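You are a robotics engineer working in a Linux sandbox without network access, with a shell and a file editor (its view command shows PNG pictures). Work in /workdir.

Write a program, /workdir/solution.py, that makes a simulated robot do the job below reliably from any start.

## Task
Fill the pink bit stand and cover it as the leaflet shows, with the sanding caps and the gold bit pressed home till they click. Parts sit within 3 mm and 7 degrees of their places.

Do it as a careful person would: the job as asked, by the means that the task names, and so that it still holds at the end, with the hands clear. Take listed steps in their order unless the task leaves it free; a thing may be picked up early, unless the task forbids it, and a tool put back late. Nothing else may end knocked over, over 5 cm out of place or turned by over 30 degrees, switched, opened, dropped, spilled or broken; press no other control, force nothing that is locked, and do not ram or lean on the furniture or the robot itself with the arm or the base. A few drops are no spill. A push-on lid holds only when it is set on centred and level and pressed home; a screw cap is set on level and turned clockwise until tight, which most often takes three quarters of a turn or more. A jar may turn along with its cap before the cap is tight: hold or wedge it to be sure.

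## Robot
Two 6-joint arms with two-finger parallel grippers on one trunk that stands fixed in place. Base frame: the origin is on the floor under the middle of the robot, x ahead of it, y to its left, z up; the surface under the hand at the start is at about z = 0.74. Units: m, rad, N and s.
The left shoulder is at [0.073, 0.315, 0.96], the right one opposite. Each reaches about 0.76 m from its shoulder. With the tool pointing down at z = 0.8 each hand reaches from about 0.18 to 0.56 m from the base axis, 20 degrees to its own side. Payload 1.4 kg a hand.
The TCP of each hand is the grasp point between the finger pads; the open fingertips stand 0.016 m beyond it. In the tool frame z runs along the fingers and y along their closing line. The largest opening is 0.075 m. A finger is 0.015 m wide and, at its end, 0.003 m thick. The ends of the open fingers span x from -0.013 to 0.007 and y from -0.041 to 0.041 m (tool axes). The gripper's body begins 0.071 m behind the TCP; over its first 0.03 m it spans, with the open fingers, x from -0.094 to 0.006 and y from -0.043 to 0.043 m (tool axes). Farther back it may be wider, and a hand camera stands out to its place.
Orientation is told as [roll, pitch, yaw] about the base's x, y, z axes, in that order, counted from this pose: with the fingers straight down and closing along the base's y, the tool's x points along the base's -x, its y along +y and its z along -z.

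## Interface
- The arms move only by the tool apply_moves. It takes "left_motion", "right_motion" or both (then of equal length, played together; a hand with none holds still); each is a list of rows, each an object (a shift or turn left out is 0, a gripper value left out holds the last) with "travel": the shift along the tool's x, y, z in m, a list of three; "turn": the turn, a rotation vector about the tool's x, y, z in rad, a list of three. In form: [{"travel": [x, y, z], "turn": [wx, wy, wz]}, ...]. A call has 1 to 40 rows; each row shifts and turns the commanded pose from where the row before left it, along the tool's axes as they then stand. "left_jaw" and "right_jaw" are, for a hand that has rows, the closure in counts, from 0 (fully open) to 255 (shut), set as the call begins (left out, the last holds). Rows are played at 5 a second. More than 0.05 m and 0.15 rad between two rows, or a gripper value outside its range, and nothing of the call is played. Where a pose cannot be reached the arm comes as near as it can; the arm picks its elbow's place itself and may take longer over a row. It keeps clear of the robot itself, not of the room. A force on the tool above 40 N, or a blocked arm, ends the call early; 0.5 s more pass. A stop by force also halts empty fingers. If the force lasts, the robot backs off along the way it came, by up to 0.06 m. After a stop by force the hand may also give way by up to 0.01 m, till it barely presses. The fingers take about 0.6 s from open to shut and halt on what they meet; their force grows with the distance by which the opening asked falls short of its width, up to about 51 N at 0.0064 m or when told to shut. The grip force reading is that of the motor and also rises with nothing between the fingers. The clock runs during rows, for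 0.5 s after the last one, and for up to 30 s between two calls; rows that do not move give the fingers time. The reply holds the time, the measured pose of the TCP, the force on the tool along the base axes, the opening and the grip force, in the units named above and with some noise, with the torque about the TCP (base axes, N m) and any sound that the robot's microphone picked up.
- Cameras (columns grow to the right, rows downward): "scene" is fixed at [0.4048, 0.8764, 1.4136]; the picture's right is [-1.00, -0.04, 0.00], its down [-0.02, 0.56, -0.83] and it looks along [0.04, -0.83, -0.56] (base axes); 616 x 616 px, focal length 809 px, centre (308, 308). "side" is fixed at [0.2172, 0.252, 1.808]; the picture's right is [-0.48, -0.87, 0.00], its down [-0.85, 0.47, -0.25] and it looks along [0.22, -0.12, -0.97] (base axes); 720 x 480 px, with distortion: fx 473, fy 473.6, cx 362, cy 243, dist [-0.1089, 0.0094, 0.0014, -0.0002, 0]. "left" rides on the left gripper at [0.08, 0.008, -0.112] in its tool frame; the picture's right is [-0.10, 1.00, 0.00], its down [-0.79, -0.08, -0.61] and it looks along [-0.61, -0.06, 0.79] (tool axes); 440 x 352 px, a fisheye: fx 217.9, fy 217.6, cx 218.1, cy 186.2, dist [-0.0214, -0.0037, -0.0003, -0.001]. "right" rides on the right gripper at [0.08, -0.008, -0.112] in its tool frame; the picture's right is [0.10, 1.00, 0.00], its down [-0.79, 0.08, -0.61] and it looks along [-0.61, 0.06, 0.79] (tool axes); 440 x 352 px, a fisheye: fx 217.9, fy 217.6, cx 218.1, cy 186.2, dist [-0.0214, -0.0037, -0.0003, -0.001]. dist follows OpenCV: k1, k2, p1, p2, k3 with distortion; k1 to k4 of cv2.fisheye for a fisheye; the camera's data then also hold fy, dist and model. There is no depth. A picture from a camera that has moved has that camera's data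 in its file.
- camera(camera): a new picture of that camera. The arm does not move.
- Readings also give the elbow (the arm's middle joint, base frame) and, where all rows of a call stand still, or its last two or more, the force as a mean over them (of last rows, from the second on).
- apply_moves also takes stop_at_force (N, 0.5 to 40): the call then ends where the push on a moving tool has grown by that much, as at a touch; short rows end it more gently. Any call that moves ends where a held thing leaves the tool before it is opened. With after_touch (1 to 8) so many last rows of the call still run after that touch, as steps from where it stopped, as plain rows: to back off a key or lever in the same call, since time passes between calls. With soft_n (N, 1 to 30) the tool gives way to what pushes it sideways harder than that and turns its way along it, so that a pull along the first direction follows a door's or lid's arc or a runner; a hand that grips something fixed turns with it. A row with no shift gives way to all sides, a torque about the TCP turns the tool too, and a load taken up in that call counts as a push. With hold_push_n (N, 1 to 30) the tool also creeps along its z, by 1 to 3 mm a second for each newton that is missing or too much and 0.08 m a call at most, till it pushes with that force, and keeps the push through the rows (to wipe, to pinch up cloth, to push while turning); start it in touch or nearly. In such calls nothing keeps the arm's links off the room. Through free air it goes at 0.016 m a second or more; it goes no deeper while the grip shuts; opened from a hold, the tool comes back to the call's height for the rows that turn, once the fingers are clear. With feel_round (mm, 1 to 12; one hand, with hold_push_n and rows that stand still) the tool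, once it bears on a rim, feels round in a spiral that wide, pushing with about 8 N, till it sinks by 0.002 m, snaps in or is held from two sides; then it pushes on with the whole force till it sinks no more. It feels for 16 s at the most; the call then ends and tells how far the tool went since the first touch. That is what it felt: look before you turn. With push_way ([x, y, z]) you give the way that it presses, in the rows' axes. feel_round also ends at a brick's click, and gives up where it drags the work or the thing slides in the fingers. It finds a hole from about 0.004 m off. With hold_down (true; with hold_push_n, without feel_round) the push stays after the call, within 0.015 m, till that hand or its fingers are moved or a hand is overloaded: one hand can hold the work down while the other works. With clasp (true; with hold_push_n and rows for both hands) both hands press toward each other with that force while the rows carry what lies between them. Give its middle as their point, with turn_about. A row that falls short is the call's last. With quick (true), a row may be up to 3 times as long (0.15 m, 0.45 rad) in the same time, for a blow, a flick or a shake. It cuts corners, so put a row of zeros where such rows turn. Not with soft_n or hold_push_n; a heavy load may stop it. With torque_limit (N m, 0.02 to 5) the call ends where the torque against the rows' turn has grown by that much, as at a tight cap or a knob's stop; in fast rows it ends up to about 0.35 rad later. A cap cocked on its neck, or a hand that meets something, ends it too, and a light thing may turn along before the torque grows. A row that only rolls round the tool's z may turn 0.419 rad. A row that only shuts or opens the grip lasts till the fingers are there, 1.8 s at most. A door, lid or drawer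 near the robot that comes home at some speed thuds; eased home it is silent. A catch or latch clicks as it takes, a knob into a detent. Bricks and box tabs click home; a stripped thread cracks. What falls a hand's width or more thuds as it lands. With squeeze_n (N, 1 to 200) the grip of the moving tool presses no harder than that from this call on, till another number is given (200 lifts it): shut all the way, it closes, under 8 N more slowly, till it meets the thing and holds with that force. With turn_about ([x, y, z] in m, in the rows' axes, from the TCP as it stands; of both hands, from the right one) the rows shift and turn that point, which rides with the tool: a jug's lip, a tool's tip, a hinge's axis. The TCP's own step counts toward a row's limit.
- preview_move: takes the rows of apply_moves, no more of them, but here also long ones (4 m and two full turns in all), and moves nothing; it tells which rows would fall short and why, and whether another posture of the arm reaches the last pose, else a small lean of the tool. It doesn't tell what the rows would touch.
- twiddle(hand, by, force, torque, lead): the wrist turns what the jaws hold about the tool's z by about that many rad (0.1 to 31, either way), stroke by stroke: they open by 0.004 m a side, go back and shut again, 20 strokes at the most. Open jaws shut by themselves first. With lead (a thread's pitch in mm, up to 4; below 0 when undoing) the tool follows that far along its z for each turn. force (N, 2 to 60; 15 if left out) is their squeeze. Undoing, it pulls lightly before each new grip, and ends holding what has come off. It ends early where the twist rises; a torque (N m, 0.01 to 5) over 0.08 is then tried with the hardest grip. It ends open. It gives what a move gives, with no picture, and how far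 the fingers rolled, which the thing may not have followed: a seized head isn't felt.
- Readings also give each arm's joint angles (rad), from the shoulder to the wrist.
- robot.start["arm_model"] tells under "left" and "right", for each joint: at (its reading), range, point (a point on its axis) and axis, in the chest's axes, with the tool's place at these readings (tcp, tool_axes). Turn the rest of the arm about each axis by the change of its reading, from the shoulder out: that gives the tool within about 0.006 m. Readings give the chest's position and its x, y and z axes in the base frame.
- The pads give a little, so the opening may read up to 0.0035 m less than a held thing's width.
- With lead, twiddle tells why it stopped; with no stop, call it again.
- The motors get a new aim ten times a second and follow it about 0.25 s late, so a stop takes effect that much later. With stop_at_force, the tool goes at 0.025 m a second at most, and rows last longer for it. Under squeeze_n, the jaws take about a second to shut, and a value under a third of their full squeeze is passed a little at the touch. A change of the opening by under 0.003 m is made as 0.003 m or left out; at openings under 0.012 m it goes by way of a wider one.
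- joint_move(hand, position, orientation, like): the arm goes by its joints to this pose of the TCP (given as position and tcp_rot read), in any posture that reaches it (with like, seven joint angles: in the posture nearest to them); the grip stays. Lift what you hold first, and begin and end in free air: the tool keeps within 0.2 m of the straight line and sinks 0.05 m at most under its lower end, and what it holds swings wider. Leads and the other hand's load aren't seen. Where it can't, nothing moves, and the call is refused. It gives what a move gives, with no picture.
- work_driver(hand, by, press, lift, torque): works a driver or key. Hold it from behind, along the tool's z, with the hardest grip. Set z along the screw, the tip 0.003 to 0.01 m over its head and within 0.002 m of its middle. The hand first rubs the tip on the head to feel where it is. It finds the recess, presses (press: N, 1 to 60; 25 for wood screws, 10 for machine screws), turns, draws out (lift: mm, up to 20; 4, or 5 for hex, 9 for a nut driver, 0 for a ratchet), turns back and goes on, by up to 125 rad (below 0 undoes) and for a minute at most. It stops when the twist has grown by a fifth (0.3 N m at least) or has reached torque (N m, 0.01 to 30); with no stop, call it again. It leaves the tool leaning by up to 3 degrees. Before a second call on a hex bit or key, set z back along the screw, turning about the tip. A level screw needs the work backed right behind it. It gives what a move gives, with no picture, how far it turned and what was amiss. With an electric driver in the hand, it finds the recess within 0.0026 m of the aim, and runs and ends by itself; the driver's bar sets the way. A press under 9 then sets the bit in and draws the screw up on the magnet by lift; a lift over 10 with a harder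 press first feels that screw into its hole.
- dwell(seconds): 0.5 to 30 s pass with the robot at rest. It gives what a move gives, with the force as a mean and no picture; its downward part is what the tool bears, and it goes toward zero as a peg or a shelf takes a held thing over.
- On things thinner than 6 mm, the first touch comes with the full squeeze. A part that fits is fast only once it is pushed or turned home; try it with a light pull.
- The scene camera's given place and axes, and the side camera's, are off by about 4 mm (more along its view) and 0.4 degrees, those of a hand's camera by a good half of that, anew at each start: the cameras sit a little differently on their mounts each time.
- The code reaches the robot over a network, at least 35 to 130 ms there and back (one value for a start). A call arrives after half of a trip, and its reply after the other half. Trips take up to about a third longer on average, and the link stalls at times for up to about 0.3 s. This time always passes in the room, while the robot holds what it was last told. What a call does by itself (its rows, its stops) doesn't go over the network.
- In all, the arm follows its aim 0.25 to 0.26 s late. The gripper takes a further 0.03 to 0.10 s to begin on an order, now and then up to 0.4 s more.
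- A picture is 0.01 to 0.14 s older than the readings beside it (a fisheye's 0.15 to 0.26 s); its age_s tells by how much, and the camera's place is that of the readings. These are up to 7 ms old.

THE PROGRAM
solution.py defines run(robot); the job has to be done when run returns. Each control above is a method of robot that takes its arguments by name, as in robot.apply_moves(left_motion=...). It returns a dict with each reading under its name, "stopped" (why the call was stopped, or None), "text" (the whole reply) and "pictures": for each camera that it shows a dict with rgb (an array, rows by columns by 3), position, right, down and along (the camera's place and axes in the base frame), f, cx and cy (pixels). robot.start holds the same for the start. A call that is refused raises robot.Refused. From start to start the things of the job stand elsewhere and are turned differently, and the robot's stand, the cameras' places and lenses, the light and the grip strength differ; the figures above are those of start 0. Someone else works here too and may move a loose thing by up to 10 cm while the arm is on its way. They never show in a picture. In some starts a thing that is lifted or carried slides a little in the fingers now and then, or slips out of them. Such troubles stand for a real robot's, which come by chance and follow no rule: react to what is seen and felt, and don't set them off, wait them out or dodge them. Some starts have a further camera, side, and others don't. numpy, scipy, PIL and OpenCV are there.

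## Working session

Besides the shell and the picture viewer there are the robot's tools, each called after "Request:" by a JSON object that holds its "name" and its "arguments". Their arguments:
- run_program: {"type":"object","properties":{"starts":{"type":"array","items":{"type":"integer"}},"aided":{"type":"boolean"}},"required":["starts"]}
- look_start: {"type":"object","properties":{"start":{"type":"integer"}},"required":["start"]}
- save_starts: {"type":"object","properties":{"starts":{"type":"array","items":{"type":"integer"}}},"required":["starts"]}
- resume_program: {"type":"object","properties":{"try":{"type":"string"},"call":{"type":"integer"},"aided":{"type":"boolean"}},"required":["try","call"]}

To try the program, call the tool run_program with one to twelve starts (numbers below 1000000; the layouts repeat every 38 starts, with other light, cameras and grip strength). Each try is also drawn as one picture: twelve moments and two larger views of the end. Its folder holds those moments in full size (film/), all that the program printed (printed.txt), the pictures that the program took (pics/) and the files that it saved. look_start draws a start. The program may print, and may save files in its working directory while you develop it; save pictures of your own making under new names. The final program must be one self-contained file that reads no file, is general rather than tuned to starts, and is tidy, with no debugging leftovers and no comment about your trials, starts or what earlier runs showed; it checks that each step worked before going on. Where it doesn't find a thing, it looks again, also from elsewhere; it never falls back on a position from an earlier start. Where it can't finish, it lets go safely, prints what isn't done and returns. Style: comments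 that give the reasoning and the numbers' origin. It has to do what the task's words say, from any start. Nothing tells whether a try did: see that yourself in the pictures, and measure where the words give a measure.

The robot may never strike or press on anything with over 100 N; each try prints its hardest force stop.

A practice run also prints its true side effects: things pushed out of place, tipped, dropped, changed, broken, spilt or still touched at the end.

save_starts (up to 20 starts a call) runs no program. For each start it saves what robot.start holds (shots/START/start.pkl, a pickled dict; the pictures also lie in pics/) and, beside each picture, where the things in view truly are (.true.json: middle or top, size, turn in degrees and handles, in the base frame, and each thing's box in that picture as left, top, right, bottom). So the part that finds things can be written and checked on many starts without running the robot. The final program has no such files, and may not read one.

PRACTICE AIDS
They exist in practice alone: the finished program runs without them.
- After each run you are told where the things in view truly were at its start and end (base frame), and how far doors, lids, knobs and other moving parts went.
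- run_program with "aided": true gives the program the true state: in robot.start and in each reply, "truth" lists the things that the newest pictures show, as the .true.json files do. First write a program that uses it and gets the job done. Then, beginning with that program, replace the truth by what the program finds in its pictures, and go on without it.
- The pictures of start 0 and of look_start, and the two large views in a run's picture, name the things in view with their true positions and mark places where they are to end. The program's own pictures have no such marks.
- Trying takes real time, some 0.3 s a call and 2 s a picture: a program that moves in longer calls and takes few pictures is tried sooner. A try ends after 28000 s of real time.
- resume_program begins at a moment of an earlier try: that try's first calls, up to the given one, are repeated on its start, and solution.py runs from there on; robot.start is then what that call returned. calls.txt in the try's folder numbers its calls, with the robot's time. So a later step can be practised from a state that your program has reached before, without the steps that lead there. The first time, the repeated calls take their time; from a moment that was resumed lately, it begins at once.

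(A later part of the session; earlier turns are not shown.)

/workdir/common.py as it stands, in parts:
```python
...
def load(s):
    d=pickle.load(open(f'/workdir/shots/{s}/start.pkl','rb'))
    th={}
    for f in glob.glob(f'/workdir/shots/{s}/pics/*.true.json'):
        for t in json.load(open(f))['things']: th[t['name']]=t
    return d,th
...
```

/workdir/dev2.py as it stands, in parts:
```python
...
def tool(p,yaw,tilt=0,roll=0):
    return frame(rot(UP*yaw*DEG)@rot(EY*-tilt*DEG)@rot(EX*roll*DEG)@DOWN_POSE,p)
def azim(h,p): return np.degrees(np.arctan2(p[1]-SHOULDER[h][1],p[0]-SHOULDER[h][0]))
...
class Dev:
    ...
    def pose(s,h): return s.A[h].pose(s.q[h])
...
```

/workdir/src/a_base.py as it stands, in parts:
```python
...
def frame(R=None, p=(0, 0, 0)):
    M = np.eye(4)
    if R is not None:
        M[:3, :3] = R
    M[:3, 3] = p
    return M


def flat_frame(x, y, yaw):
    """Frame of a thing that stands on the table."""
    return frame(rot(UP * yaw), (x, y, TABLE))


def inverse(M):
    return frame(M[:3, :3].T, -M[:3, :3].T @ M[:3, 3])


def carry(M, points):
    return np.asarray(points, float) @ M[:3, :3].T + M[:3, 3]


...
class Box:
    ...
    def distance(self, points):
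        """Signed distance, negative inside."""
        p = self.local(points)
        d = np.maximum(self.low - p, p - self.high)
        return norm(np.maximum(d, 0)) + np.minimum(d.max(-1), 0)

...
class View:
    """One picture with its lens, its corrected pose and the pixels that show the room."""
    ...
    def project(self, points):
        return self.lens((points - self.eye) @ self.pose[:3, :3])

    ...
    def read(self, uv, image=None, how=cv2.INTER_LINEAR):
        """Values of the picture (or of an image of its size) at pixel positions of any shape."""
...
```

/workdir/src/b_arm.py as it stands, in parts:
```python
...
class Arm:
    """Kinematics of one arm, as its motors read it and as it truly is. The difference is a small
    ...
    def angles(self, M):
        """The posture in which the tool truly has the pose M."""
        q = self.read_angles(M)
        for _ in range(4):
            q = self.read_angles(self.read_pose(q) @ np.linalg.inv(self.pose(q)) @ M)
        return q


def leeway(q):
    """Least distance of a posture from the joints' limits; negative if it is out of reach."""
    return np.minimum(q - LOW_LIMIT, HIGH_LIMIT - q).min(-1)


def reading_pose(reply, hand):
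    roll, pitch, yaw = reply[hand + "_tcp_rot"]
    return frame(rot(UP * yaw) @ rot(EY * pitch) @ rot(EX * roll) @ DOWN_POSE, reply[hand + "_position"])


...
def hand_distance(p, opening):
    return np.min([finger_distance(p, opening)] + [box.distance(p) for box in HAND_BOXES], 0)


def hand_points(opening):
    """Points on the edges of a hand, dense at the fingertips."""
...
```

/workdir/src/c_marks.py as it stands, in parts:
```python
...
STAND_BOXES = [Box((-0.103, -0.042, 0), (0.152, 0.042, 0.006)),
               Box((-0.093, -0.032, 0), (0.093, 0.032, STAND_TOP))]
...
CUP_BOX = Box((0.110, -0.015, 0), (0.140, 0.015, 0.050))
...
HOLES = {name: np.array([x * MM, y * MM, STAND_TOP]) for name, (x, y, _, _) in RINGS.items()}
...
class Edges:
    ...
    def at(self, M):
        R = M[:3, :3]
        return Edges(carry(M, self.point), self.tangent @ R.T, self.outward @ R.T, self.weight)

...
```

```bash
cd /workdir; cat dev2.py; cat ho1.py; cat common.py; cat mont.py crop.py
```

```text
import sys,pickle; sys.path.insert(0,'/workdir'); sys.path.insert(0,'/workdir/src')
from b_arm import *
from c_marks import *
np.set_printoptions(precision=2,suppress=True,linewidth=170)
CAL=pickle.load(open('/workdir/cal_arm.pkl','rb'))
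SM=flat_frame(0.4171,0.0939,-1.05*DEG); TM=flat_frame(0.490,0.240,0)
def tool(p,yaw,tilt=0,roll=0):
    return frame(rot(UP*yaw*DEG)@rot(EY*-tilt*DEG)@rot(EX*roll*DEG)@DOWN_POSE,p)
def azim(h,p): return np.degrees(np.arctan2(p[1]-SHOULDER[h][1],p[0]-SHOULDER[h][0]))
def rad(h,p,tilt=0,spin_=0): return tool(p,azim(h,p),tilt)@frame(rot(UP*-spin_*DEG))
def back(M,d): return M@frame(None,(0,0,-d))
class Dev:
    def __init__(s,robot,start='0'):
        s.robot=robot; s.A={h:Arm(h) for h in HANDS}; s.log=[]; s.r=robot.start
        d=pickle.load(open('/workdir/shots/0/start.pkl','rb'))
        for h,a in s.A.items():
            a.mount=inverse(reading_pose(d,h))@View(h,d['pictures'][h]).told
            a.set_errors(CAL[h][start]); a.true_mount=CAL[h]['mount']@nudge(CAL[h][start][42:])
        s.take(robot.start); s.aim={h:s.A[h].read_pose(s.q[h]) for h in HANDS}; s.n=0
    def take(s,r):
        s.r=r; s.q={h:s.A[h].read_angles(reading_pose(r,h)) for h in HANDS}
    def pose(s,h): return s.A[h].pose(s.q[h])
    def qa(s,h): return s.A[h].read_angles(s.aim[h])
    def play(s,h,qs,hold=1,**kw):
        rows=[];C=s.aim[h]
        for M in s.A[h].read_pose(np.array(list(qs)+[qs[-1]]*hold)):
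            D=inverse(C)@M; rows.append({'travel':D[:3,3].tolist(),'turn':rotvec(D[:3,:3]).tolist()}); C=M
        if 'jaw' in kw: kw[h+'_jaw']=int(round(255*(1-kw.pop('jaw')/0.075)))
        r=s.robot.apply_moves(**{h+'_motion':rows},**kw); s.aim[h]=C; s.take(r)
        s.log.append(('move',h,qs[-1],r))
        if 'out of reach' in r['text']: s.aim[h]=reading_pose(r,h)
        if r['stopped']: print('STOPPED',r['stopped']); s.aim[h]=reading_pose(r,h)
        t=r['text']
        for l in t.split('\n'):
            if not l.startswith(('left_','right_','chest','time','left joints','right joints')): print('   >>',l[:200])
        return r
    def say(s,h,M=None,tag=''):
        P=s.pose(h); r=s.r
        print(tag,h[0],(P[:3,3]*1e3).round(1),'' if M is None else f'err {((P[:3,3]-M[:3,3])*1e3).round(1)} {(rotvec(P[:3,:3]@M[:3,:3].T)/DEG).round(1)}','F',r[h+'_contact_force'],'op',r[h+'_opening'],r[h+'_grip_force'],'t',r['time_s'])
    def swing(s,h,M,**kw):
        q=s.A[h].angles(M); assert leeway(q)>0,(h,M,q); q0=s.qa(h)
        for n in range(1,39):
            qs=q0+(q-q0)*(np.arange(n+1)/n)[:,None]; P=s.A[h].read_pose(qs)
            if all(gap(a,b)[0]<0.04 and gap(a,b)[1]<0.13 for a,b in zip(P,P[1:])): break
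        return s.play(h,qs[1:],**kw)
    def line(s,h,M,step=0.01,keep=False,**kw):
        A=s.A[h]; M0=s.pose(h) if keep else A.pose(s.qa(h)); d,a=gap(M0,M); n=int(max(d/step,a/0.1))+1
        qs=A.angles(np.array([blend(M0,M,i/n) for i in range(1,n+1)])); assert leeway(qs).min()>0,(h,M,qs[-1])
        if keep: qs=qs+s.qa(h)-s.q[h]
        return s.play(h,qs,**kw)
    def settle(s,h,M,tol=0.0006,n=5,pr=False):
        E=[]
        for i in range(n+1):
            e=gap(s.pose(h),M)[0]; E.append(round(float(e)*1e3,1))
            if e<tol or i==n: break
            s.play(h,[s.A[h].read_angles(shifted(s.aim[h],0.8*(M[:3,3]-s.pose(h)[:3,3])))],hold=0)
        if pr: print('settle',E)
    def jaw(s,h,w,hold=4,**kw): return s.play(h,[s.qa(h)],hold=hold,jaw=w,**kw)
    def cam(s,c,tag=''):
        r=s.robot.camera(camera=c); p=r['pictures'][c]
        pose=s.pose(c)@s.A[c].true_mount if c in HANDS else None
        s.log.append(('cam',c,p,s.r,r.get('truth'),pose,tag,dict(s.q)))
        cv2.imwrite(f'c{s.n:02d}_{c[0]}_{tag}.png',p['rgb'][...,::-1]); s.n+=1; return r
    def truth(s,name,cam='scene'):
        r=s.robot.camera(camera=cam)
        for t in r.get('truth',[]):
            if name in t['name']: print('   truth',t['name'],t['centre'],t['tilt'],t['foot_top_z']); return np.array(t['centre'])
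    def save(s): pickle.dump(s.log,open('log.pkl','wb'))
def watch(h,p,tilt=45,dist=0.05,spin_=0):
    return back(rad(h,p,tilt,spin_),dist)
from dev2 import *
def grip(tilt,s,depth):
    """part frame (z = axis foot->top, origin foot) -> tool pose; station s lies at tool (0.001,0,depth)"""
    return frame(rot(EY*-tilt*DEG)@DOWN_POSE,(0,0,s))@frame(None,(-0.001,0,-depth))
def clear(Tg,wg,Tr,wr):
    a=hand_distance(carry(inverse(Tg)@Tr,hand_points(wr)),wg).min(); b=hand_distance(carry(inverse(Tr)@Tg,hand_points(wg)),wr).min(); return min(a,b)
if __name__=='__main__':
  for name,sg,wg,dg,sr,wr,dr in(('bit',0.012,0.0024,0.012,0.036,0.022,0.005),('cap',0.0,0.010,0.011,0.014,0.02,0.011)):
    for tg in (90,120,-90,-120):
      for al in (0,20,40):
        print(name,tg,al,np.array([clear(grip(tg,sg,dg),wg,frame(rot(UP*psi*DEG))@grip(al,sr,dr),wr) for psi in range(0,181,15)])*1e3//1)
from scipy.spatial.transform import Rotation as Rot
def place(D,g,Tg,Tr,p=(0.36,0,0.88),n=6000):
    P=np.tile(frame(None,p),(n,1,1)); P[:,:3,:3]=Rot.random(n,random_state=1).as_matrix()
    G,R=P@Tg,P@Tr; qg=D.A[g].angles(G); qr=D.A[OTHER[g]].angles(R); pts=hand_points(0.02)
    low=np.minimum((G[:,2,:3]@pts.T).min(1)+G[:,2,3],(R[:,2,:3]@pts.T).min(1)+R[:,2,3])
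    sc=np.minimum(np.minimum(leeway(qg),leeway(qr)),0.5)-10*np.maximum(0.82-low,0)-0.1*(np.abs(qg[:,4])+np.abs(qr[:,4]))
    i=sc.argmax(); return P[i],sc[i],qg[i],qr[i]
import pickle, json, glob, numpy as np, cv2
def load(s):
    d=pickle.load(open(f'/workdir/shots/{s}/start.pkl','rb'))
    th={}
    for f in glob.glob(f'/workdir/shots/{s}/pics/*.true.json'):
        for t in json.load(open(f))['things']: th[t['name']]=t
    return d,th
def project(p,X):
    X=np.asarray(X,float)
    R=np.array([p['right'],p['down'],p['along']])
    c=(X-np.array(p['position']))@R.T
    m=p.get('model')
    fy=p.get('fy',p['f'])
    if m=='fisheye':
        r=np.hypot(c[...,0],c[...,1]); t=np.arctan2(r,c[...,2]); k=p['dist']
        td=t*(1+k[0]*t**2+k[1]*t**4+k[2]*t**6+k[3]*t**8); s=td/np.maximum(r,1e-9)
        x,y=c[...,0]*s,c[...,1]*s
    else:
        x,y=c[...,0]/c[...,2],c[...,1]/c[...,2]
        if m=='radial':
            k1,k2,p1,p2,k3=p['dist']; r2=x*x+y*y; g=1+k1*r2+k2*r2**2+k3*r2**3
            x,y=x*g+2*p1*x*y+p2*(r2+2*x*x), y*g+p1*(r2+2*y*y)+2*p2*x*y
    return np.stack([p['f']*x+p['cx'],fy*y+p['cy']],-1)
def ortho(p,x0,x1,y0,y1,z,res):
    xs=np.arange(x1,x0,-res); ys=np.arange(y1,y0,-res)
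    X=np.stack(np.broadcast_arrays(xs[:,None],ys[None,:],z),-1)
    uv=project(p,X).astype(np.float32)
    return cv2.remap(p['rgb'],uv[...,0],uv[...,1],cv2.INTER_CUBIC)
import sys,cv2,numpy as np
# usage: mont.py out scale cols files...
out,sc,cols=sys.argv[1],float(sys.argv[2]),int(sys.argv[3]); ims=[]
for f in sys.argv[4:]:
    im=cv2.imread(f); im=cv2.resize(im,None,fx=sc,fy=sc,interpolation=cv2.INTER_CUBIC if sc>1 else cv2.INTER_AREA)
    cv2.putText(im,f.split('/')[-1][:-4],(5,18),0,0.6,(0,255,255),2); ims.append(im)
H=max(i.shape[0] for i in ims);W=max(i.shape[1] for i in ims)
ims=[cv2.copyMakeBorder(i,0,H-i.shape[0],0,W-i.shape[1],0) for i in ims]
while len(ims)%cols: ims.append(ims[0]*0)
cv2.imwrite(out,np.vstack([np.hstack(ims[i:i+cols]) for i in range(0,len(ims),cols)]))
import sys,cv2,numpy as np
# usage: crop.py out scale cols x0,y0,x1,y1 files...
out,sc,cols=sys.argv[1],float(sys.argv[2]),int(sys.argv[3]); x0,y0,x1,y1=map(int,sys.argv[4].split(',')); ims=[]
for f in sys.argv[5:]:
    im=cv2.imread(f)[y0:y1,x0:x1]; im=(255*(im/255.)**0.75).astype(np.uint8); im=cv2.resize(im,None,fx=sc,fy=sc,interpolation=cv2.INTER_CUBIC)
    cv2.putText(im,f.split('/')[-1][:-4],(5,16),0,0.5,(0,255,255),1); ims.append(im)
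while len(ims)%cols: ims.append(ims[0]*0)
cv2.imwrite(out,np.vstack([np.hstack(ims[i:i+cols]) for i in range(0,len(ims),cols)]))
```

```bash
cd /workdir; ls runs; ls runs/01*/ | head -120; ls shots/0 shots/0/pics
```

```text
002_start1
004_start0
005_start0
006_start0
006_start38
006_start76
007_start0
008_start0
009_start0
010_start0
011_start0
012_start0
013_start0
runs/010_start0/:
c00_r_15_-100.png
c01_s_15_-100.png
c02_r_15_-75.png
c03_s_15_-75.png
c04_r_15_-45.png
c05_s_15_-45.png
c06_r_15_-15.png
c07_s_15_-15.png
c08_r_15_15.png
c09_s_15_15.png
c10_r_15_45.png
c11_s_15_45.png
c12_r_15_75.png
c13_s_15_75.png
c14_r_15_105.png
c15_s_15_105.png
c16_r_45_-90.png
c17_s_45_-90.png
c18_r_45_0.png
c19_s_45_0.png
c20_r_45_90.png
c21_s_45_90.png
c22_r_70_0.png
c23_s_70_0.png
c24_r_70_90.png
c25_s_70_90.png
c26_r_70_-90.png
c27_s_70_-90.png
c28_l_own0.075.png
c29_l_own0.04.png
c30_l_own0.02.png
c31_l_own0.0.png
calls.txt
film
film.png
log.pkl
pics
printed.txt
solution.py

runs/011_start0/:
c00_r_r.png
c01_l_l.png
c02_r_r.png
c03_l_l.png
c04_r_r.png
c05_l_l.png
c06_r_r.png
c07_l_l.png
c08_r_r.png
c09_l_l.png
c10_r_r.png
c11_l_l.png
c12_r_r.png
c13_l_l.png
c14_r_r.png
c15_l_l.png
c16_r_r.png
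c17_l_l.png
calls.txt
film
film.png
log.pkl
pics
printed.txt
solution.py

runs/012_start0/:
c00_l_pre.png
c01_l_at.png
c02_l_shut.png
c03_l_up.png
c04_r_pre.png
c05_l_pre.png
c06_r_at.png
c07_l_at.png
c08_r_shut.png
c09_l_shut.png
c10_r_got.png
c11_l_got.png
c12_r_over.png
calls.txt
film
film.png
log.pkl
pics
printed.txt
solution.py

runs/013_start0/:
c00_l_near.png
c01_l_near.png
c02_l_near.png
c03_l_near.png
c04_l_near.png
c05_l_near.png
c06_l_near.png
c07_l_near.png
c08_l_near.png
c09_l_near.png
c10_l_near.png
c11_r_far.png
c12_r_far.png
c13_r_far.png
c14_r_far.png
c15_r_far.png
c16_r_far.png
c17_r_far.png
c18_r_far.png
c19_r_far.png
c20_r_far.png
calls.txt
film
film.png
log.pkl
pics
printed.txt
solution.py
shots/0:
pics
start.pkl

shots/0/pics:
000_left.json
000_left.png
000_left.true.json
000_right.json
000_right.png
000_right.true.json
000_scene.json
000_scene.png
000_scene.true.json
000_side.json
000_side.png
000_side.true.json
```

View /workdir/start0/pics/000_scene.png

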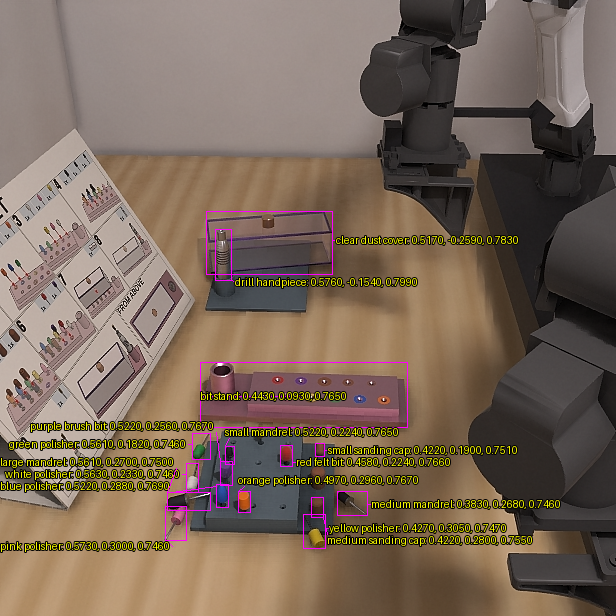

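```bash
cd /workdir; python mont.py view/m1.png 1.3 3 runs/013_start0/c0[0-5]*.png; python mont.py view/m2.png 1.3 3 runs/013_start0/c1[1-6]*.png; python mont.py view/m3.png 1.3 3 runs/012_start0/c0[0-5]*.png; cat fing.py | head -50
```

```text
from dev2 import *
L=[e for e in pickle.load(open('runs/010_start0/log.pkl','rb')) if e[0]=='cam']
A=Arm('left'); A.set_errors(CAL['left']['0'])
def ortho(e,plane,val,a0,a1,res=0.25e-3):
    v=View(e[1],e[2]); v.pose=e[5] if e[5] is not None else v.told
    M=A.pose(e[7]['left']); a=np.arange(a0,a1,res); z=np.arange(-0.14,0.03,res)
    P=np.zeros((len(z),len(a),3)); P[...,2]=z[:,None]; P[...,1-plane]=a[None]; P[...,plane]=val
    im=v.read(v.project(carry(M,P)),how=cv2.INTER_CUBIC); im=(255*np.clip(im/255,0,1)**0.55).astype(np.uint8)[...,::-1].copy()
    for k in range(-14,15):
        c=(0,0,255) if k==0 else (0,200,0); x=int((k*.01-a0)/res); y=int((k*.01+.14)/res)
        im[::4,x:x+1]=c if 0<=x<im.shape[1] else im[::4,x:x+1]
        if 0<=y<im.shape[0]: im[y,::4]=c
    print(e[6],carry(inverse(M),v.eye)*1e3,e[3]['left_opening'])
    return im
r1=np.hstack([ortho(L[10],1,0.012,-.11,.11),ortho(L[18],1,.012,-.11,.11)])
r2=np.hstack([ortho(L[30],0,0.007,-.06,.06),ortho(L[20],0,0.0,-.06,.06),ortho(L[0],0,0.0,-.06,.06),ortho(L[31],0,0.007,-.04,.04)])
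w=min(r1.shape[1],r2.shape[1]); cv2.imwrite('view/a.png',np.vstack([r1[:,:w],r2[:,:w]]))
```

View /workdir/view/m1.png

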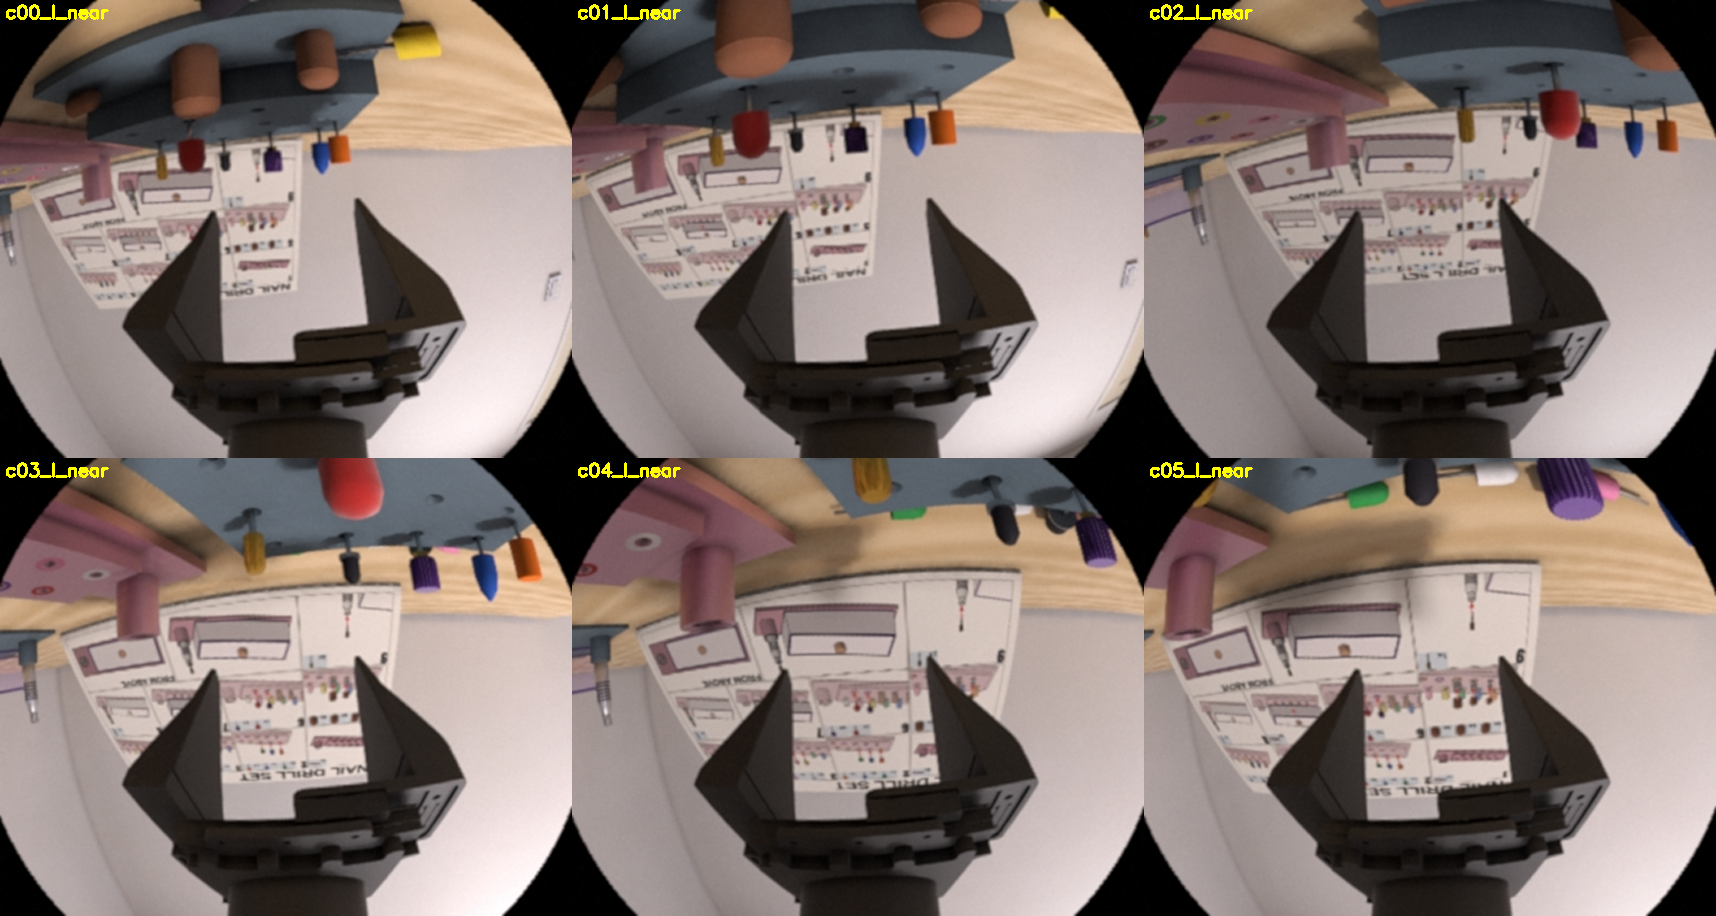

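View /workdir/view/m2.png

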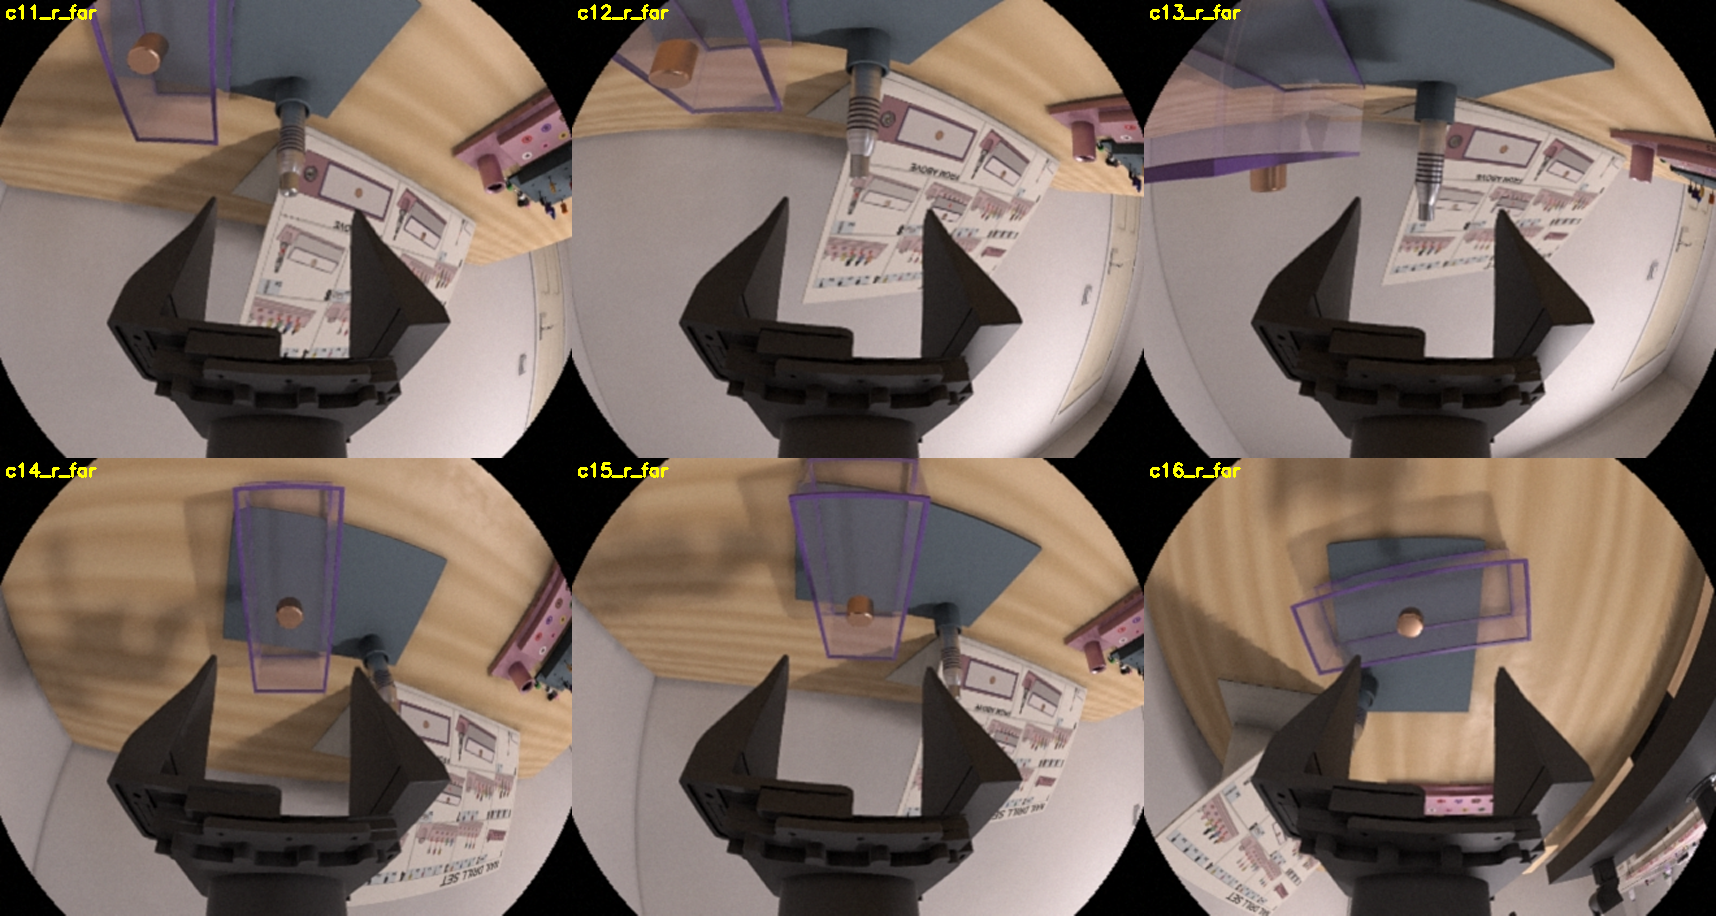

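View /workdir/view/m3.png

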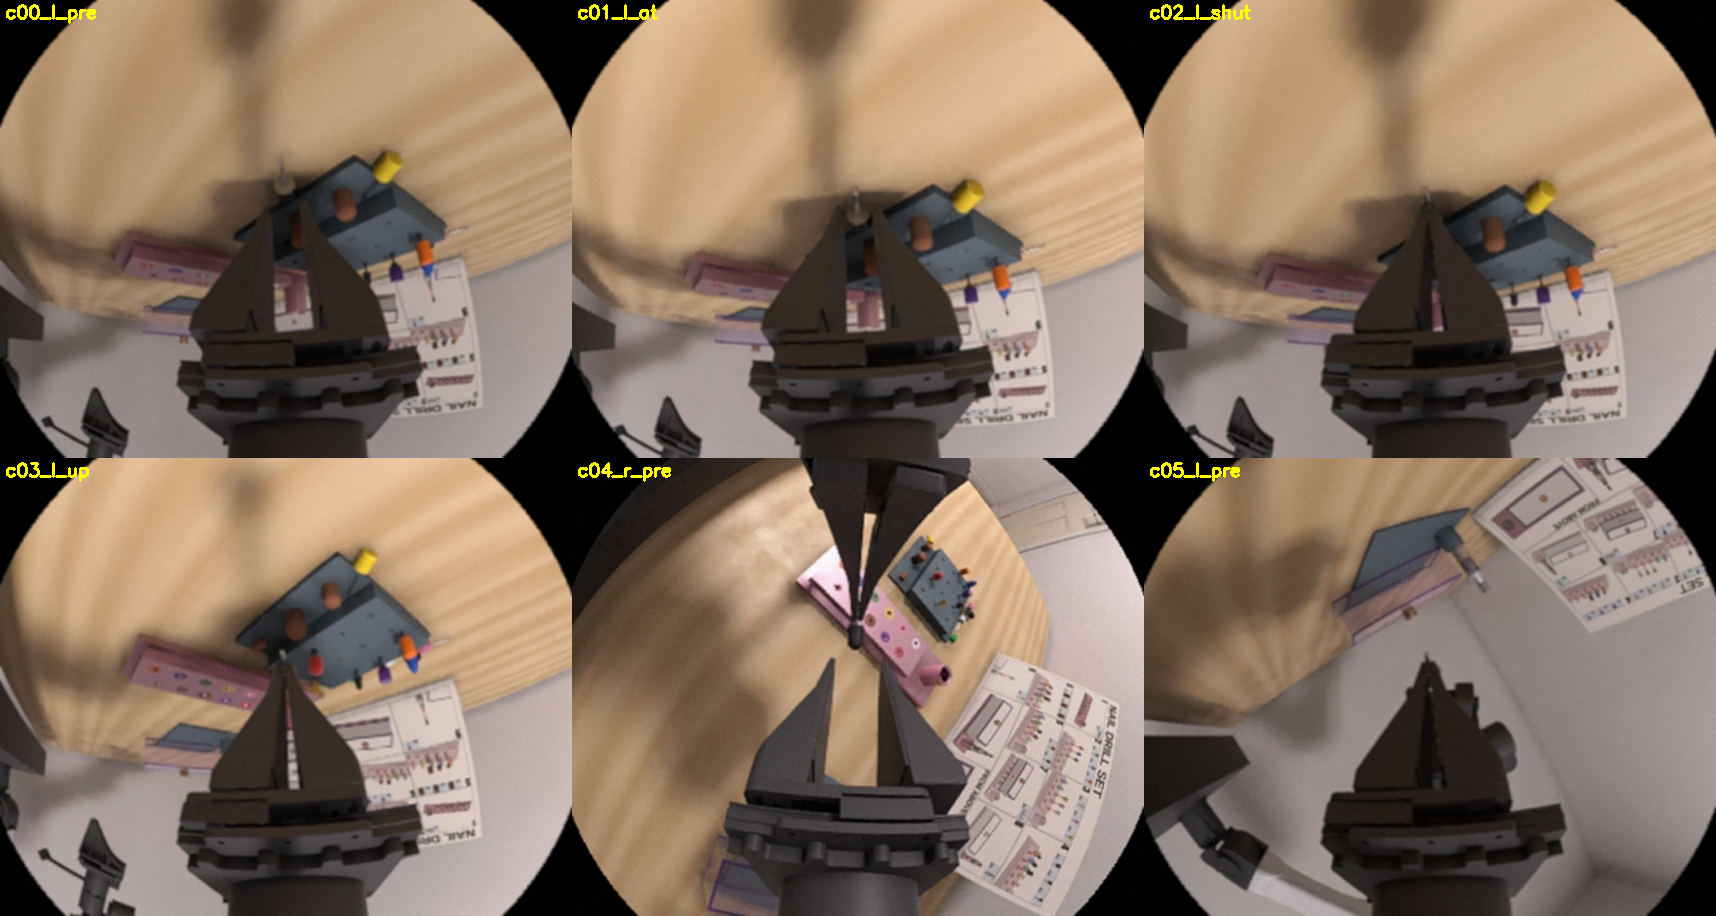

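```bash
cd /workdir; cat > feas.py <<'E'
from dev2 import *
from common import load
ORDER=['orange','blue','green','yellow','pink','white','small mandrel','medium mandrel','large mandrel','purple','red']
TOP=dict(zip(ORDER,[42,47,42,42,47,42,39,43,48,43,41])); RAD=dict(zip(ORDER,[6,6,6,6,6,6,3.3,4.7,6.2,6,6.5]))
CAPT={'small mandrel':(43,5),'medium mandrel':(47,6.5),'large mandrel':(52,8)}
A={h:Arm(h) for h in HANDS}
def col(p,top,r,z0=25):
    return [np.r_[p[0],p[1],p[2]+z*MM,r*MM] for z in np.linspace(z0+r,top-r*0.6,3)]
res=[]
for s in range(38):
    d,th=load(s)
    if s==0: print({k:(v['centre'],v['size'],v.get('yaw',v.get('turn'))) for k,v in th.items() if 'cover' in k or 'stand' in k}, th['bit stand'].keys())
    st=th['bit stand']; yaw=st.get('yaw',st.get('turn'))*DEG
    S=flat_frame(*st['centre'][:2],yaw)@frame(None,(-0.0245,0,0))
    boxes=[b.at(S) for b in STAND_BOXES+[CUP_BOX]]
    ups=[np.array(t['centre']) for k,t in th.items() if any(o in k for o in ORDER) and t['tilt']<8]
    m=np.mean(ups,0); tx=0.49 if m[0]<0.515 else 0.54
    boxes.append(Box((tx-0.086,m[1]-0.07,TABLE),(tx+0.06,m[1]+0.07,TABLE+0.054)))
    c=th['clear dust cover']; boxes.append(Box((-0.097,-0.036,0),(0.097,0.036,0.08),flat_frame(*c['centre'][:2],c.get('yaw',c.get('turn'))*DEG)))
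    hp=th['drill handpiece']['centre']; boxes.append(Box((hp[0]-.012,hp[1]-.012,TABLE),(hp[0]+.012,hp[1]+.012,0.853)))
    boxes.append(Box((-1,-1,0),(1,1,TABLE)))
    row=[]
    for k,n in enumerate(ORDER):
        sph=[]
        for o in ORDER[:k]:
            t,r=CAPT[o] if (o in CAPT and k>8) else (TOP[o],RAD[o])
            sph+=col(carry(S,HOLES[o])-UP*0.014,t,r)
        sph=np.array(sph+[[0,0,0,0]])
        foot=carry(S,HOLES[n])-UP*0.010
        best=(-1,)
        w=2*RAD[n]*MM+0.006; pts=hand_points(w)
        for h in HANDS:
            az=azim(h,foot)+np.arange(-70,71,5)
            T=np.array([tool(foot+UP*(min(TOP[n]-4,36))*MM,a,55)@frame(None,(-0.001,0,-0.008)) for a in az])
            ok=leeway(A[h].angles(T))>0.08
            for M,a in zip(T[ok],az[ok]):
                c1=(hand_distance(carry(inverse(M),sph[:,:3]),w)-sph[:,3]).min()
                P=carry(M,pts); c2=min(b.distance(P).min() for b in boxes)
                if min(c1,c2)>best[0]: best=(min(c1,c2),h,a-azim(h,foot))
        row.append(round(best[0]*1e3))
    print(s,round(yaw/DEG),np.round(S[:2,3],2),row)
E
python feas.py
```

```text
{'bit stand': ([0.443, 0.093, 0.765], [0.255, 0.084, 0.05], -1.0), 'clear dust cover': ([0.517, -0.259, 0.783], [0.194, 0.072, 0.075], -169.0)} dict_keys(['name', 'centre', 'size', 'yaw', 'tilt', 'foot_top_z', 'box'])
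0 -1 [0.42 0.09] [16, 11, 10, 11, 11, 10, 15, 15, 12, 8, 10]
1 -2 [ 0.48 -0.17] [16, 11, 10, 10, 9, 8, 15, 14, 11, 7, 8]
2 -139 [ 0.48 -0.01] [16, 13, 11, 12, 15, 11, 15, 14, 13, 11, 13]
3 18 [ 0.44 -0.08] [16, 11, 10, 9, 8, 6, 15, 12, 10, 7, 7]
4 -162 [ 0.5  -0.09] [16, 12, 11, 12, 15, 12, 15, 14, 13, 11, 13]
5 172 [ 0.5  -0.07] [16, 12, 11, 12, 15, 12, 15, 14, 13, 11, 13]
6 70 [ 0.46 -0.06] [16, 13, 11, 11, 11, 10, 13, 12, 10, 7, 7]
7 149 [ 0.51 -0.02] [16, 13, 11, 12, 15, 12, 15, 14, 13, 11, 12]
8 -89 [ 0.46 -0.  ] [16, 12, 11, 12, 11, 10, 15, 15, 13, 10, 11]
9 -30 [0.43 0.04] [16, 11, 10, 11, 11, 10, 15, 15, 12, 8, 10]
10 -90 [0.46 0.03] [16, 13, 11, 11, 11, 10, 15, 15, 13, 11, 13]
11 -90 [ 0.46 -0.07] [16, 12, 10, 11, 15, 10, 15, 15, 13, 11, 11]
12 180 [0.5  0.08] [16, 13, 11, 12, 15, 12, 15, 14, 13, 11, 13]
13 154 [ 0.49 -0.07] [16, 12, 11, 12, 15, 12, 15, 14, 13, 11, 13]
14 -10 [0.46 0.  ] [16, 11, 10, 11, 10, 9, 15, 15, 12, 8, 9]
15 6 [ 0.42 -0.11] [16, 11, 10, 11, 11, 10, 15, 14, 11, 8, 10]
16 170 [ 0.51 -0.05] [16, 13, 11, 12, 15, 12, 15, 14, 13, 11, 13]
17 143 [ 0.49 -0.02] [16, 12, 11, 12, 15, 12, 15, 14, 13, 11, 12]
18 93 [ 0.53 -0.11] [16, 13, 11, 11, 11, 10, 9, 10, 9, 7, 8]
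19 54 [ 0.43 -0.05] [16, 13, 10, 11, 11, 10, 15, 12, 9, 7, 7]
20 0 [ 0.41 -0.05] [16, 11, 10, 11, 11, 10, 15, 13, 12, 8, 10]
21 22 [ 0.46 -0.06] [16, 11, 10, 10, 9, 9, 15, 12, 10, 7, 7]
22 17 [ 0.47 -0.04] [16, 11, 10, 10, 10, 10, 15, 14, 11, 7, 9]
23 -9 [ 0.47 -0.08] [16, 10, 9, 10, 11, 9, 15, 13, 10, 4, 7]
24 8 [0.45 0.03] [16, 11, 10, 11, 11, 10, 15, 15, 12, 8, 10]
25 -122 [ 0.49 -0.12] [16, 12, 11, 11, 15, 12, 15, 15, 13, 11, 12]
26 -151 [ 0.51 -0.06] [16, 13, 11, 12, 15, 12, 15, 15, 13, 11, 13]
27 137 [ 0.45 -0.06] [16, 12, 11, 12, 15, 12, 15, 14, 13, 11, 12]
28 147 [ 0.44 -0.05] [16, 12, 11, 12, 15, 12, 15, 14, 13, 11, 12]
29 -85 [ 0.47 -0.12] [16, 11, 10, 11, 11, 10, 15, 15, 13, 8, 10]
30 6 [ 0.43 -0.1 ] [16, 11, 10, 11, 11, 10, 15, 12, 10, 7, 7]
31 -147 [ 0.55 -0.07] [16, 12, 11, 12, 15, 12, 15, 14, 13, 11, 13]
32 -172 [ 0.46 -0.17] [16, 13, 11, 12, 15, 11, 15, 14, 13, 11, 13]
33 -11 [ 0.44 -0.09] [16, 11, 10, 11, 11, 10, 15, 15, 11, 6, 7]
34 137 [ 0.49 -0.06] [16, 12, 11, 13, 15, 12, 15, 14, 13, 11, 13]
35 -91 [0.48 0.09] [16, 11, 11, 12, 15, 10, 15, 15, 13, 11, 10]
36 154 [ 0.51 -0.15] [16, 12, 11, 12, 15, 12, 15, 14, 13, 11, 13]
37 22 [ 0.44 -0.03] [16, 11, 10, 10, 10, 9, 15, 14, 11, 7, 9]
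```

```bash
cd /workdir; cat > fing2.py <<'E'
from dev2 import *
from common import load
out=[]
for h in HANDS:
    ims=[]
    for s in range(38):
        d,_=load(s); v=View(h,d['pictures'][h]); v.pose=inverse(reading_pose(d,h))@v.told
        g=v.rgb.mean(2); ims.append(np.clip(g/np.percentile(g[100:250,100:340],80),0,1))
    print(h,v.pose.round(4),d[h+'_opening'])
    im=np.median(ims,0).astype(np.float32); pickle.dump((im,v),open(f'own_{h}.pkl','wb'))
    out.append(cv2.resize((255*im[135:270,70:380]**0.6).astype(np.uint8),None,fx=5,fy=5,interpolation=cv2.INTER_CUBIC))
cv2.imwrite('view/a.png',np.vstack(out))
E
python fing2.py
```

```text
left [[-0.1  -0.79 -0.61  0.08]
 [ 1.   -0.08 -0.06  0.01]
 [ 0.   -0.61  0.79 -0.11]
 [ 0.    0.    0.    1.  ]] 0.075
right [[ 0.1  -0.79 -0.61  0.08]
 [ 1.    0.08  0.06 -0.01]
 [ 0.   -0.61  0.79 -0.11]
 [ 0.    0.    0.    1.  ]] 0.075
```

View /workdir/view/a.png

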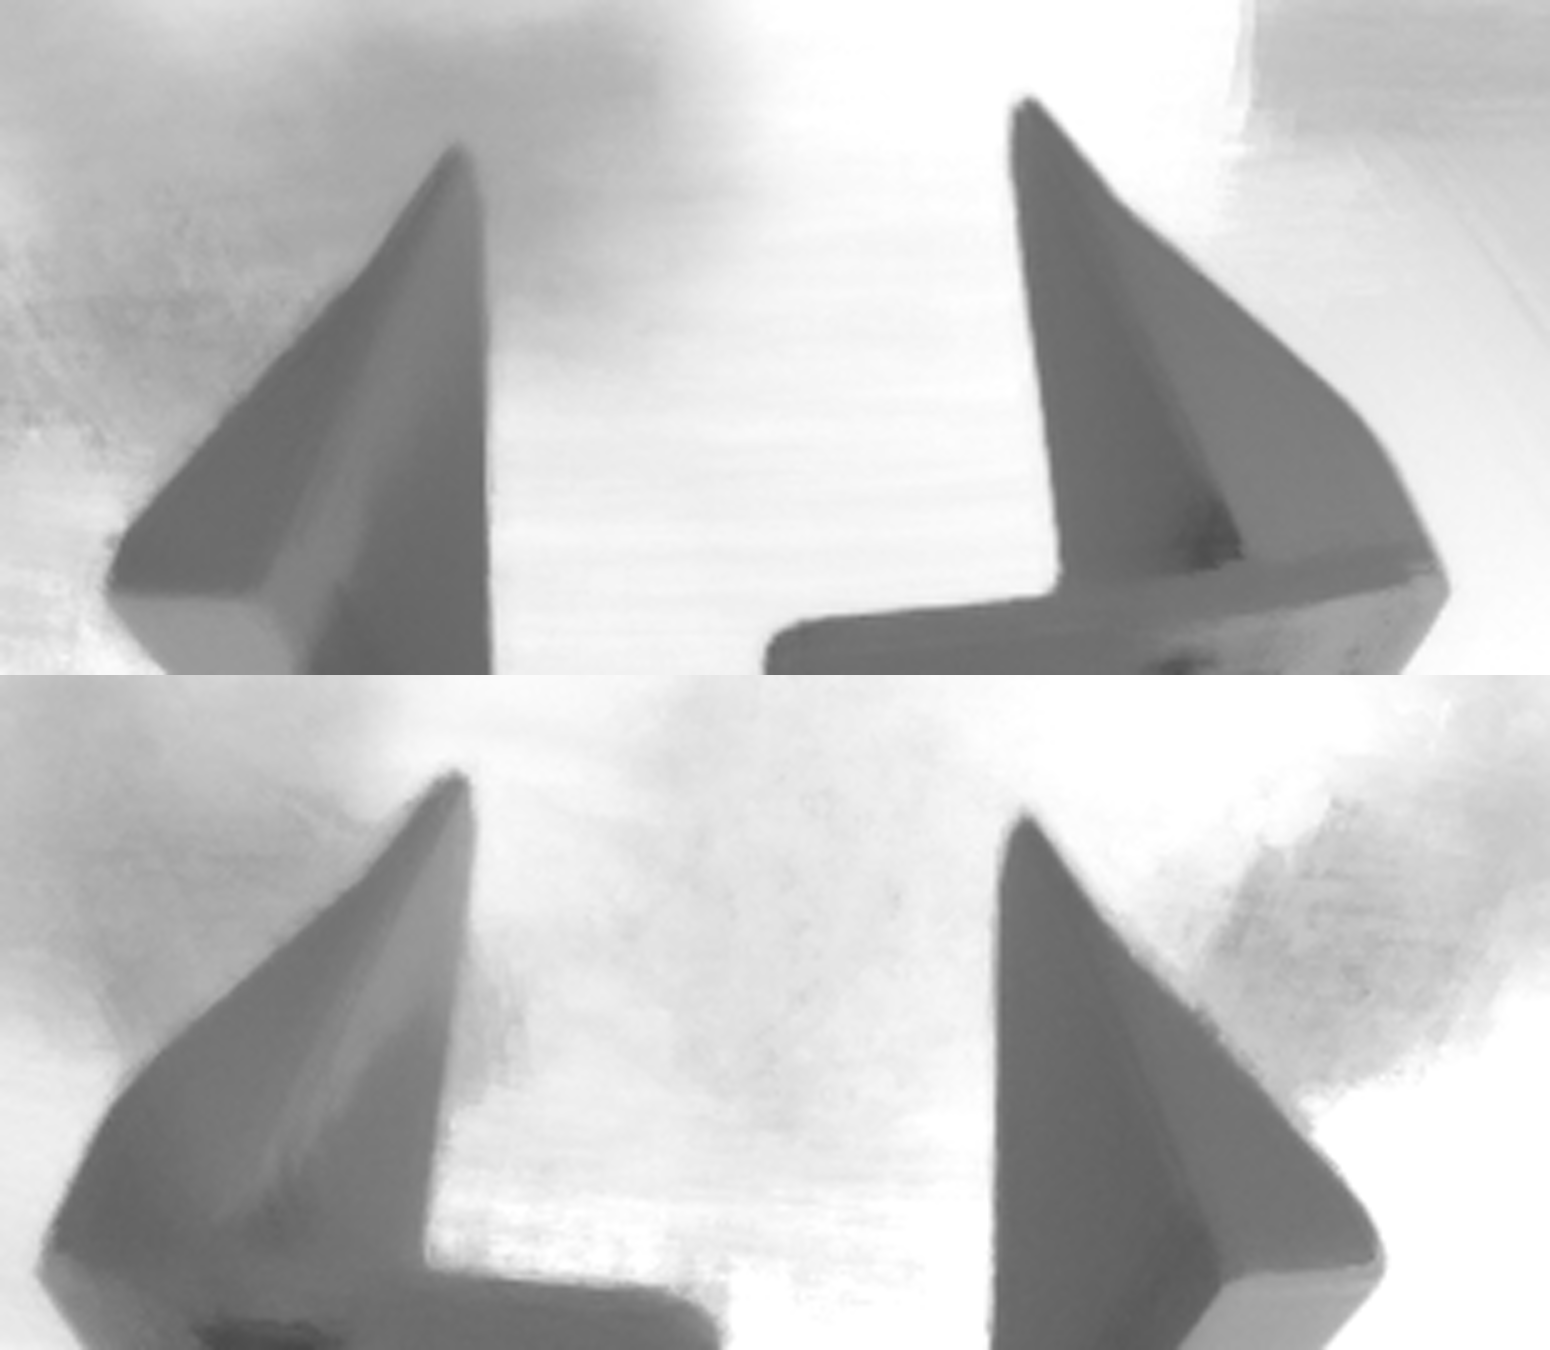

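```bash
cd /workdir; cat > fing3.py <<'E'
from dev2 import *
for h in HANDS:
    im,v=pickle.load(open(f'own_{h}.pkl','rb'))
    v.rgb=np.repeat(im[...,None],3,2)*100
    print(h)
    for side in (-1,1):
        # inner silhouette: plane y=side*37.5, scan along x at given z
        row=[]
        for z in (0.012,0.008,0.004,0,-0.006,-0.012,-0.02,-0.03,-0.04):
            x=np.linspace(-0.075,0.0,600); P=np.stack([x,0*x+side*0.0375,0*x+z],1); p=v.read(v.project(P),im)
            g=-np.gradient(cv2.GaussianBlur(p[None],(0,0),6)[0]); row.append(round(x[g.argmax()]*1e3,1))
        print(' inner',side,[float(r) for r in row])
        row=[]
        for z in (0.014,0.012,0.008,0.004,0,-0.006,-0.012,-0.02,-0.03,-0.04,-0.05):
            y=np.linspace(0.036,0.075,600); P=np.stack([0*y+0.006,side*y,0*y+z],1); p=v.read(v.project(P),im)
            g=np.gradient(cv2.GaussianBlur(p[None],(0,0),6)[0]); row.append(round(y[g.argmax()]*1e3-37.5,1))
        print(' outer',side,[float(r) for r in row])
        row=[]
        for x0 in (0.007,0.004,0.0,-0.004):
            z=np.linspace(0.0,0.03,600); P=np.stack([0*z+x0,0*z+side*0.0385,z],1); p=v.read(v.project(P),im)
            g=np.gradient(cv2.GaussianBlur(p[None],(0,0),6)[0]); row.append(round(z[g.argmax()]*1e3,1))
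        print(' tip',side,[float(r) for r in row])
E
python fing3.py; python mont.py view/a.png 1.6 2 runs/010_start0/c{10,14,18,20}_r*.png
```

```text
left
 inner -1 [-22.3, -6.8, -9.5, -16.5, -18.7, -23.5, -26.5, -34.9, -41.1]
 outer -1 [23.1, 4.0, 3.5, 4.0, 4.9, 6.1, 6.9, 8.9, 13.8, 18.2, 21.4]
 tip -1 [10.0, 11.9, 11.0, 12.8]
 inner 1 [-12.6, -17.5, -18.8, -22.3, -24.0, -29.7, -32.1, -40.3, -31.1]
 outer 1 [2.0, 2.1, 2.4, 3.1, 4.0, 5.2, 6.2, 9.0, 13.0, 17.2, 21.2]
 tip 1 [8.2, 13.5, 18.7, 23.0]
right
 inner -1 [-51.7, -4.6, -7.6, -43.9, -37.6, -31.9, -21.5, -29.9, -69.2]
 outer -1 [4.4, 6.0, 6.1, 6.6, 6.9, 8.1, 9.2, 12.5, 16.7, 20.8, 24.5]
 tip -1 [11.7, 14.2, 14.1, 18.0]
 inner 1 [-10.4, -17.3, -19.8, -22.0, -26.2, -30.2, -36.2, -41.3, -47.8]
 outer 1 [2.2, 2.3, 3.2, 3.6, 4.7, 5.3, 7.4, 11.3, 14.5, 18.7, 23.3]
 tip 1 [14.2, 18.2, 20.7, 19.5]
```

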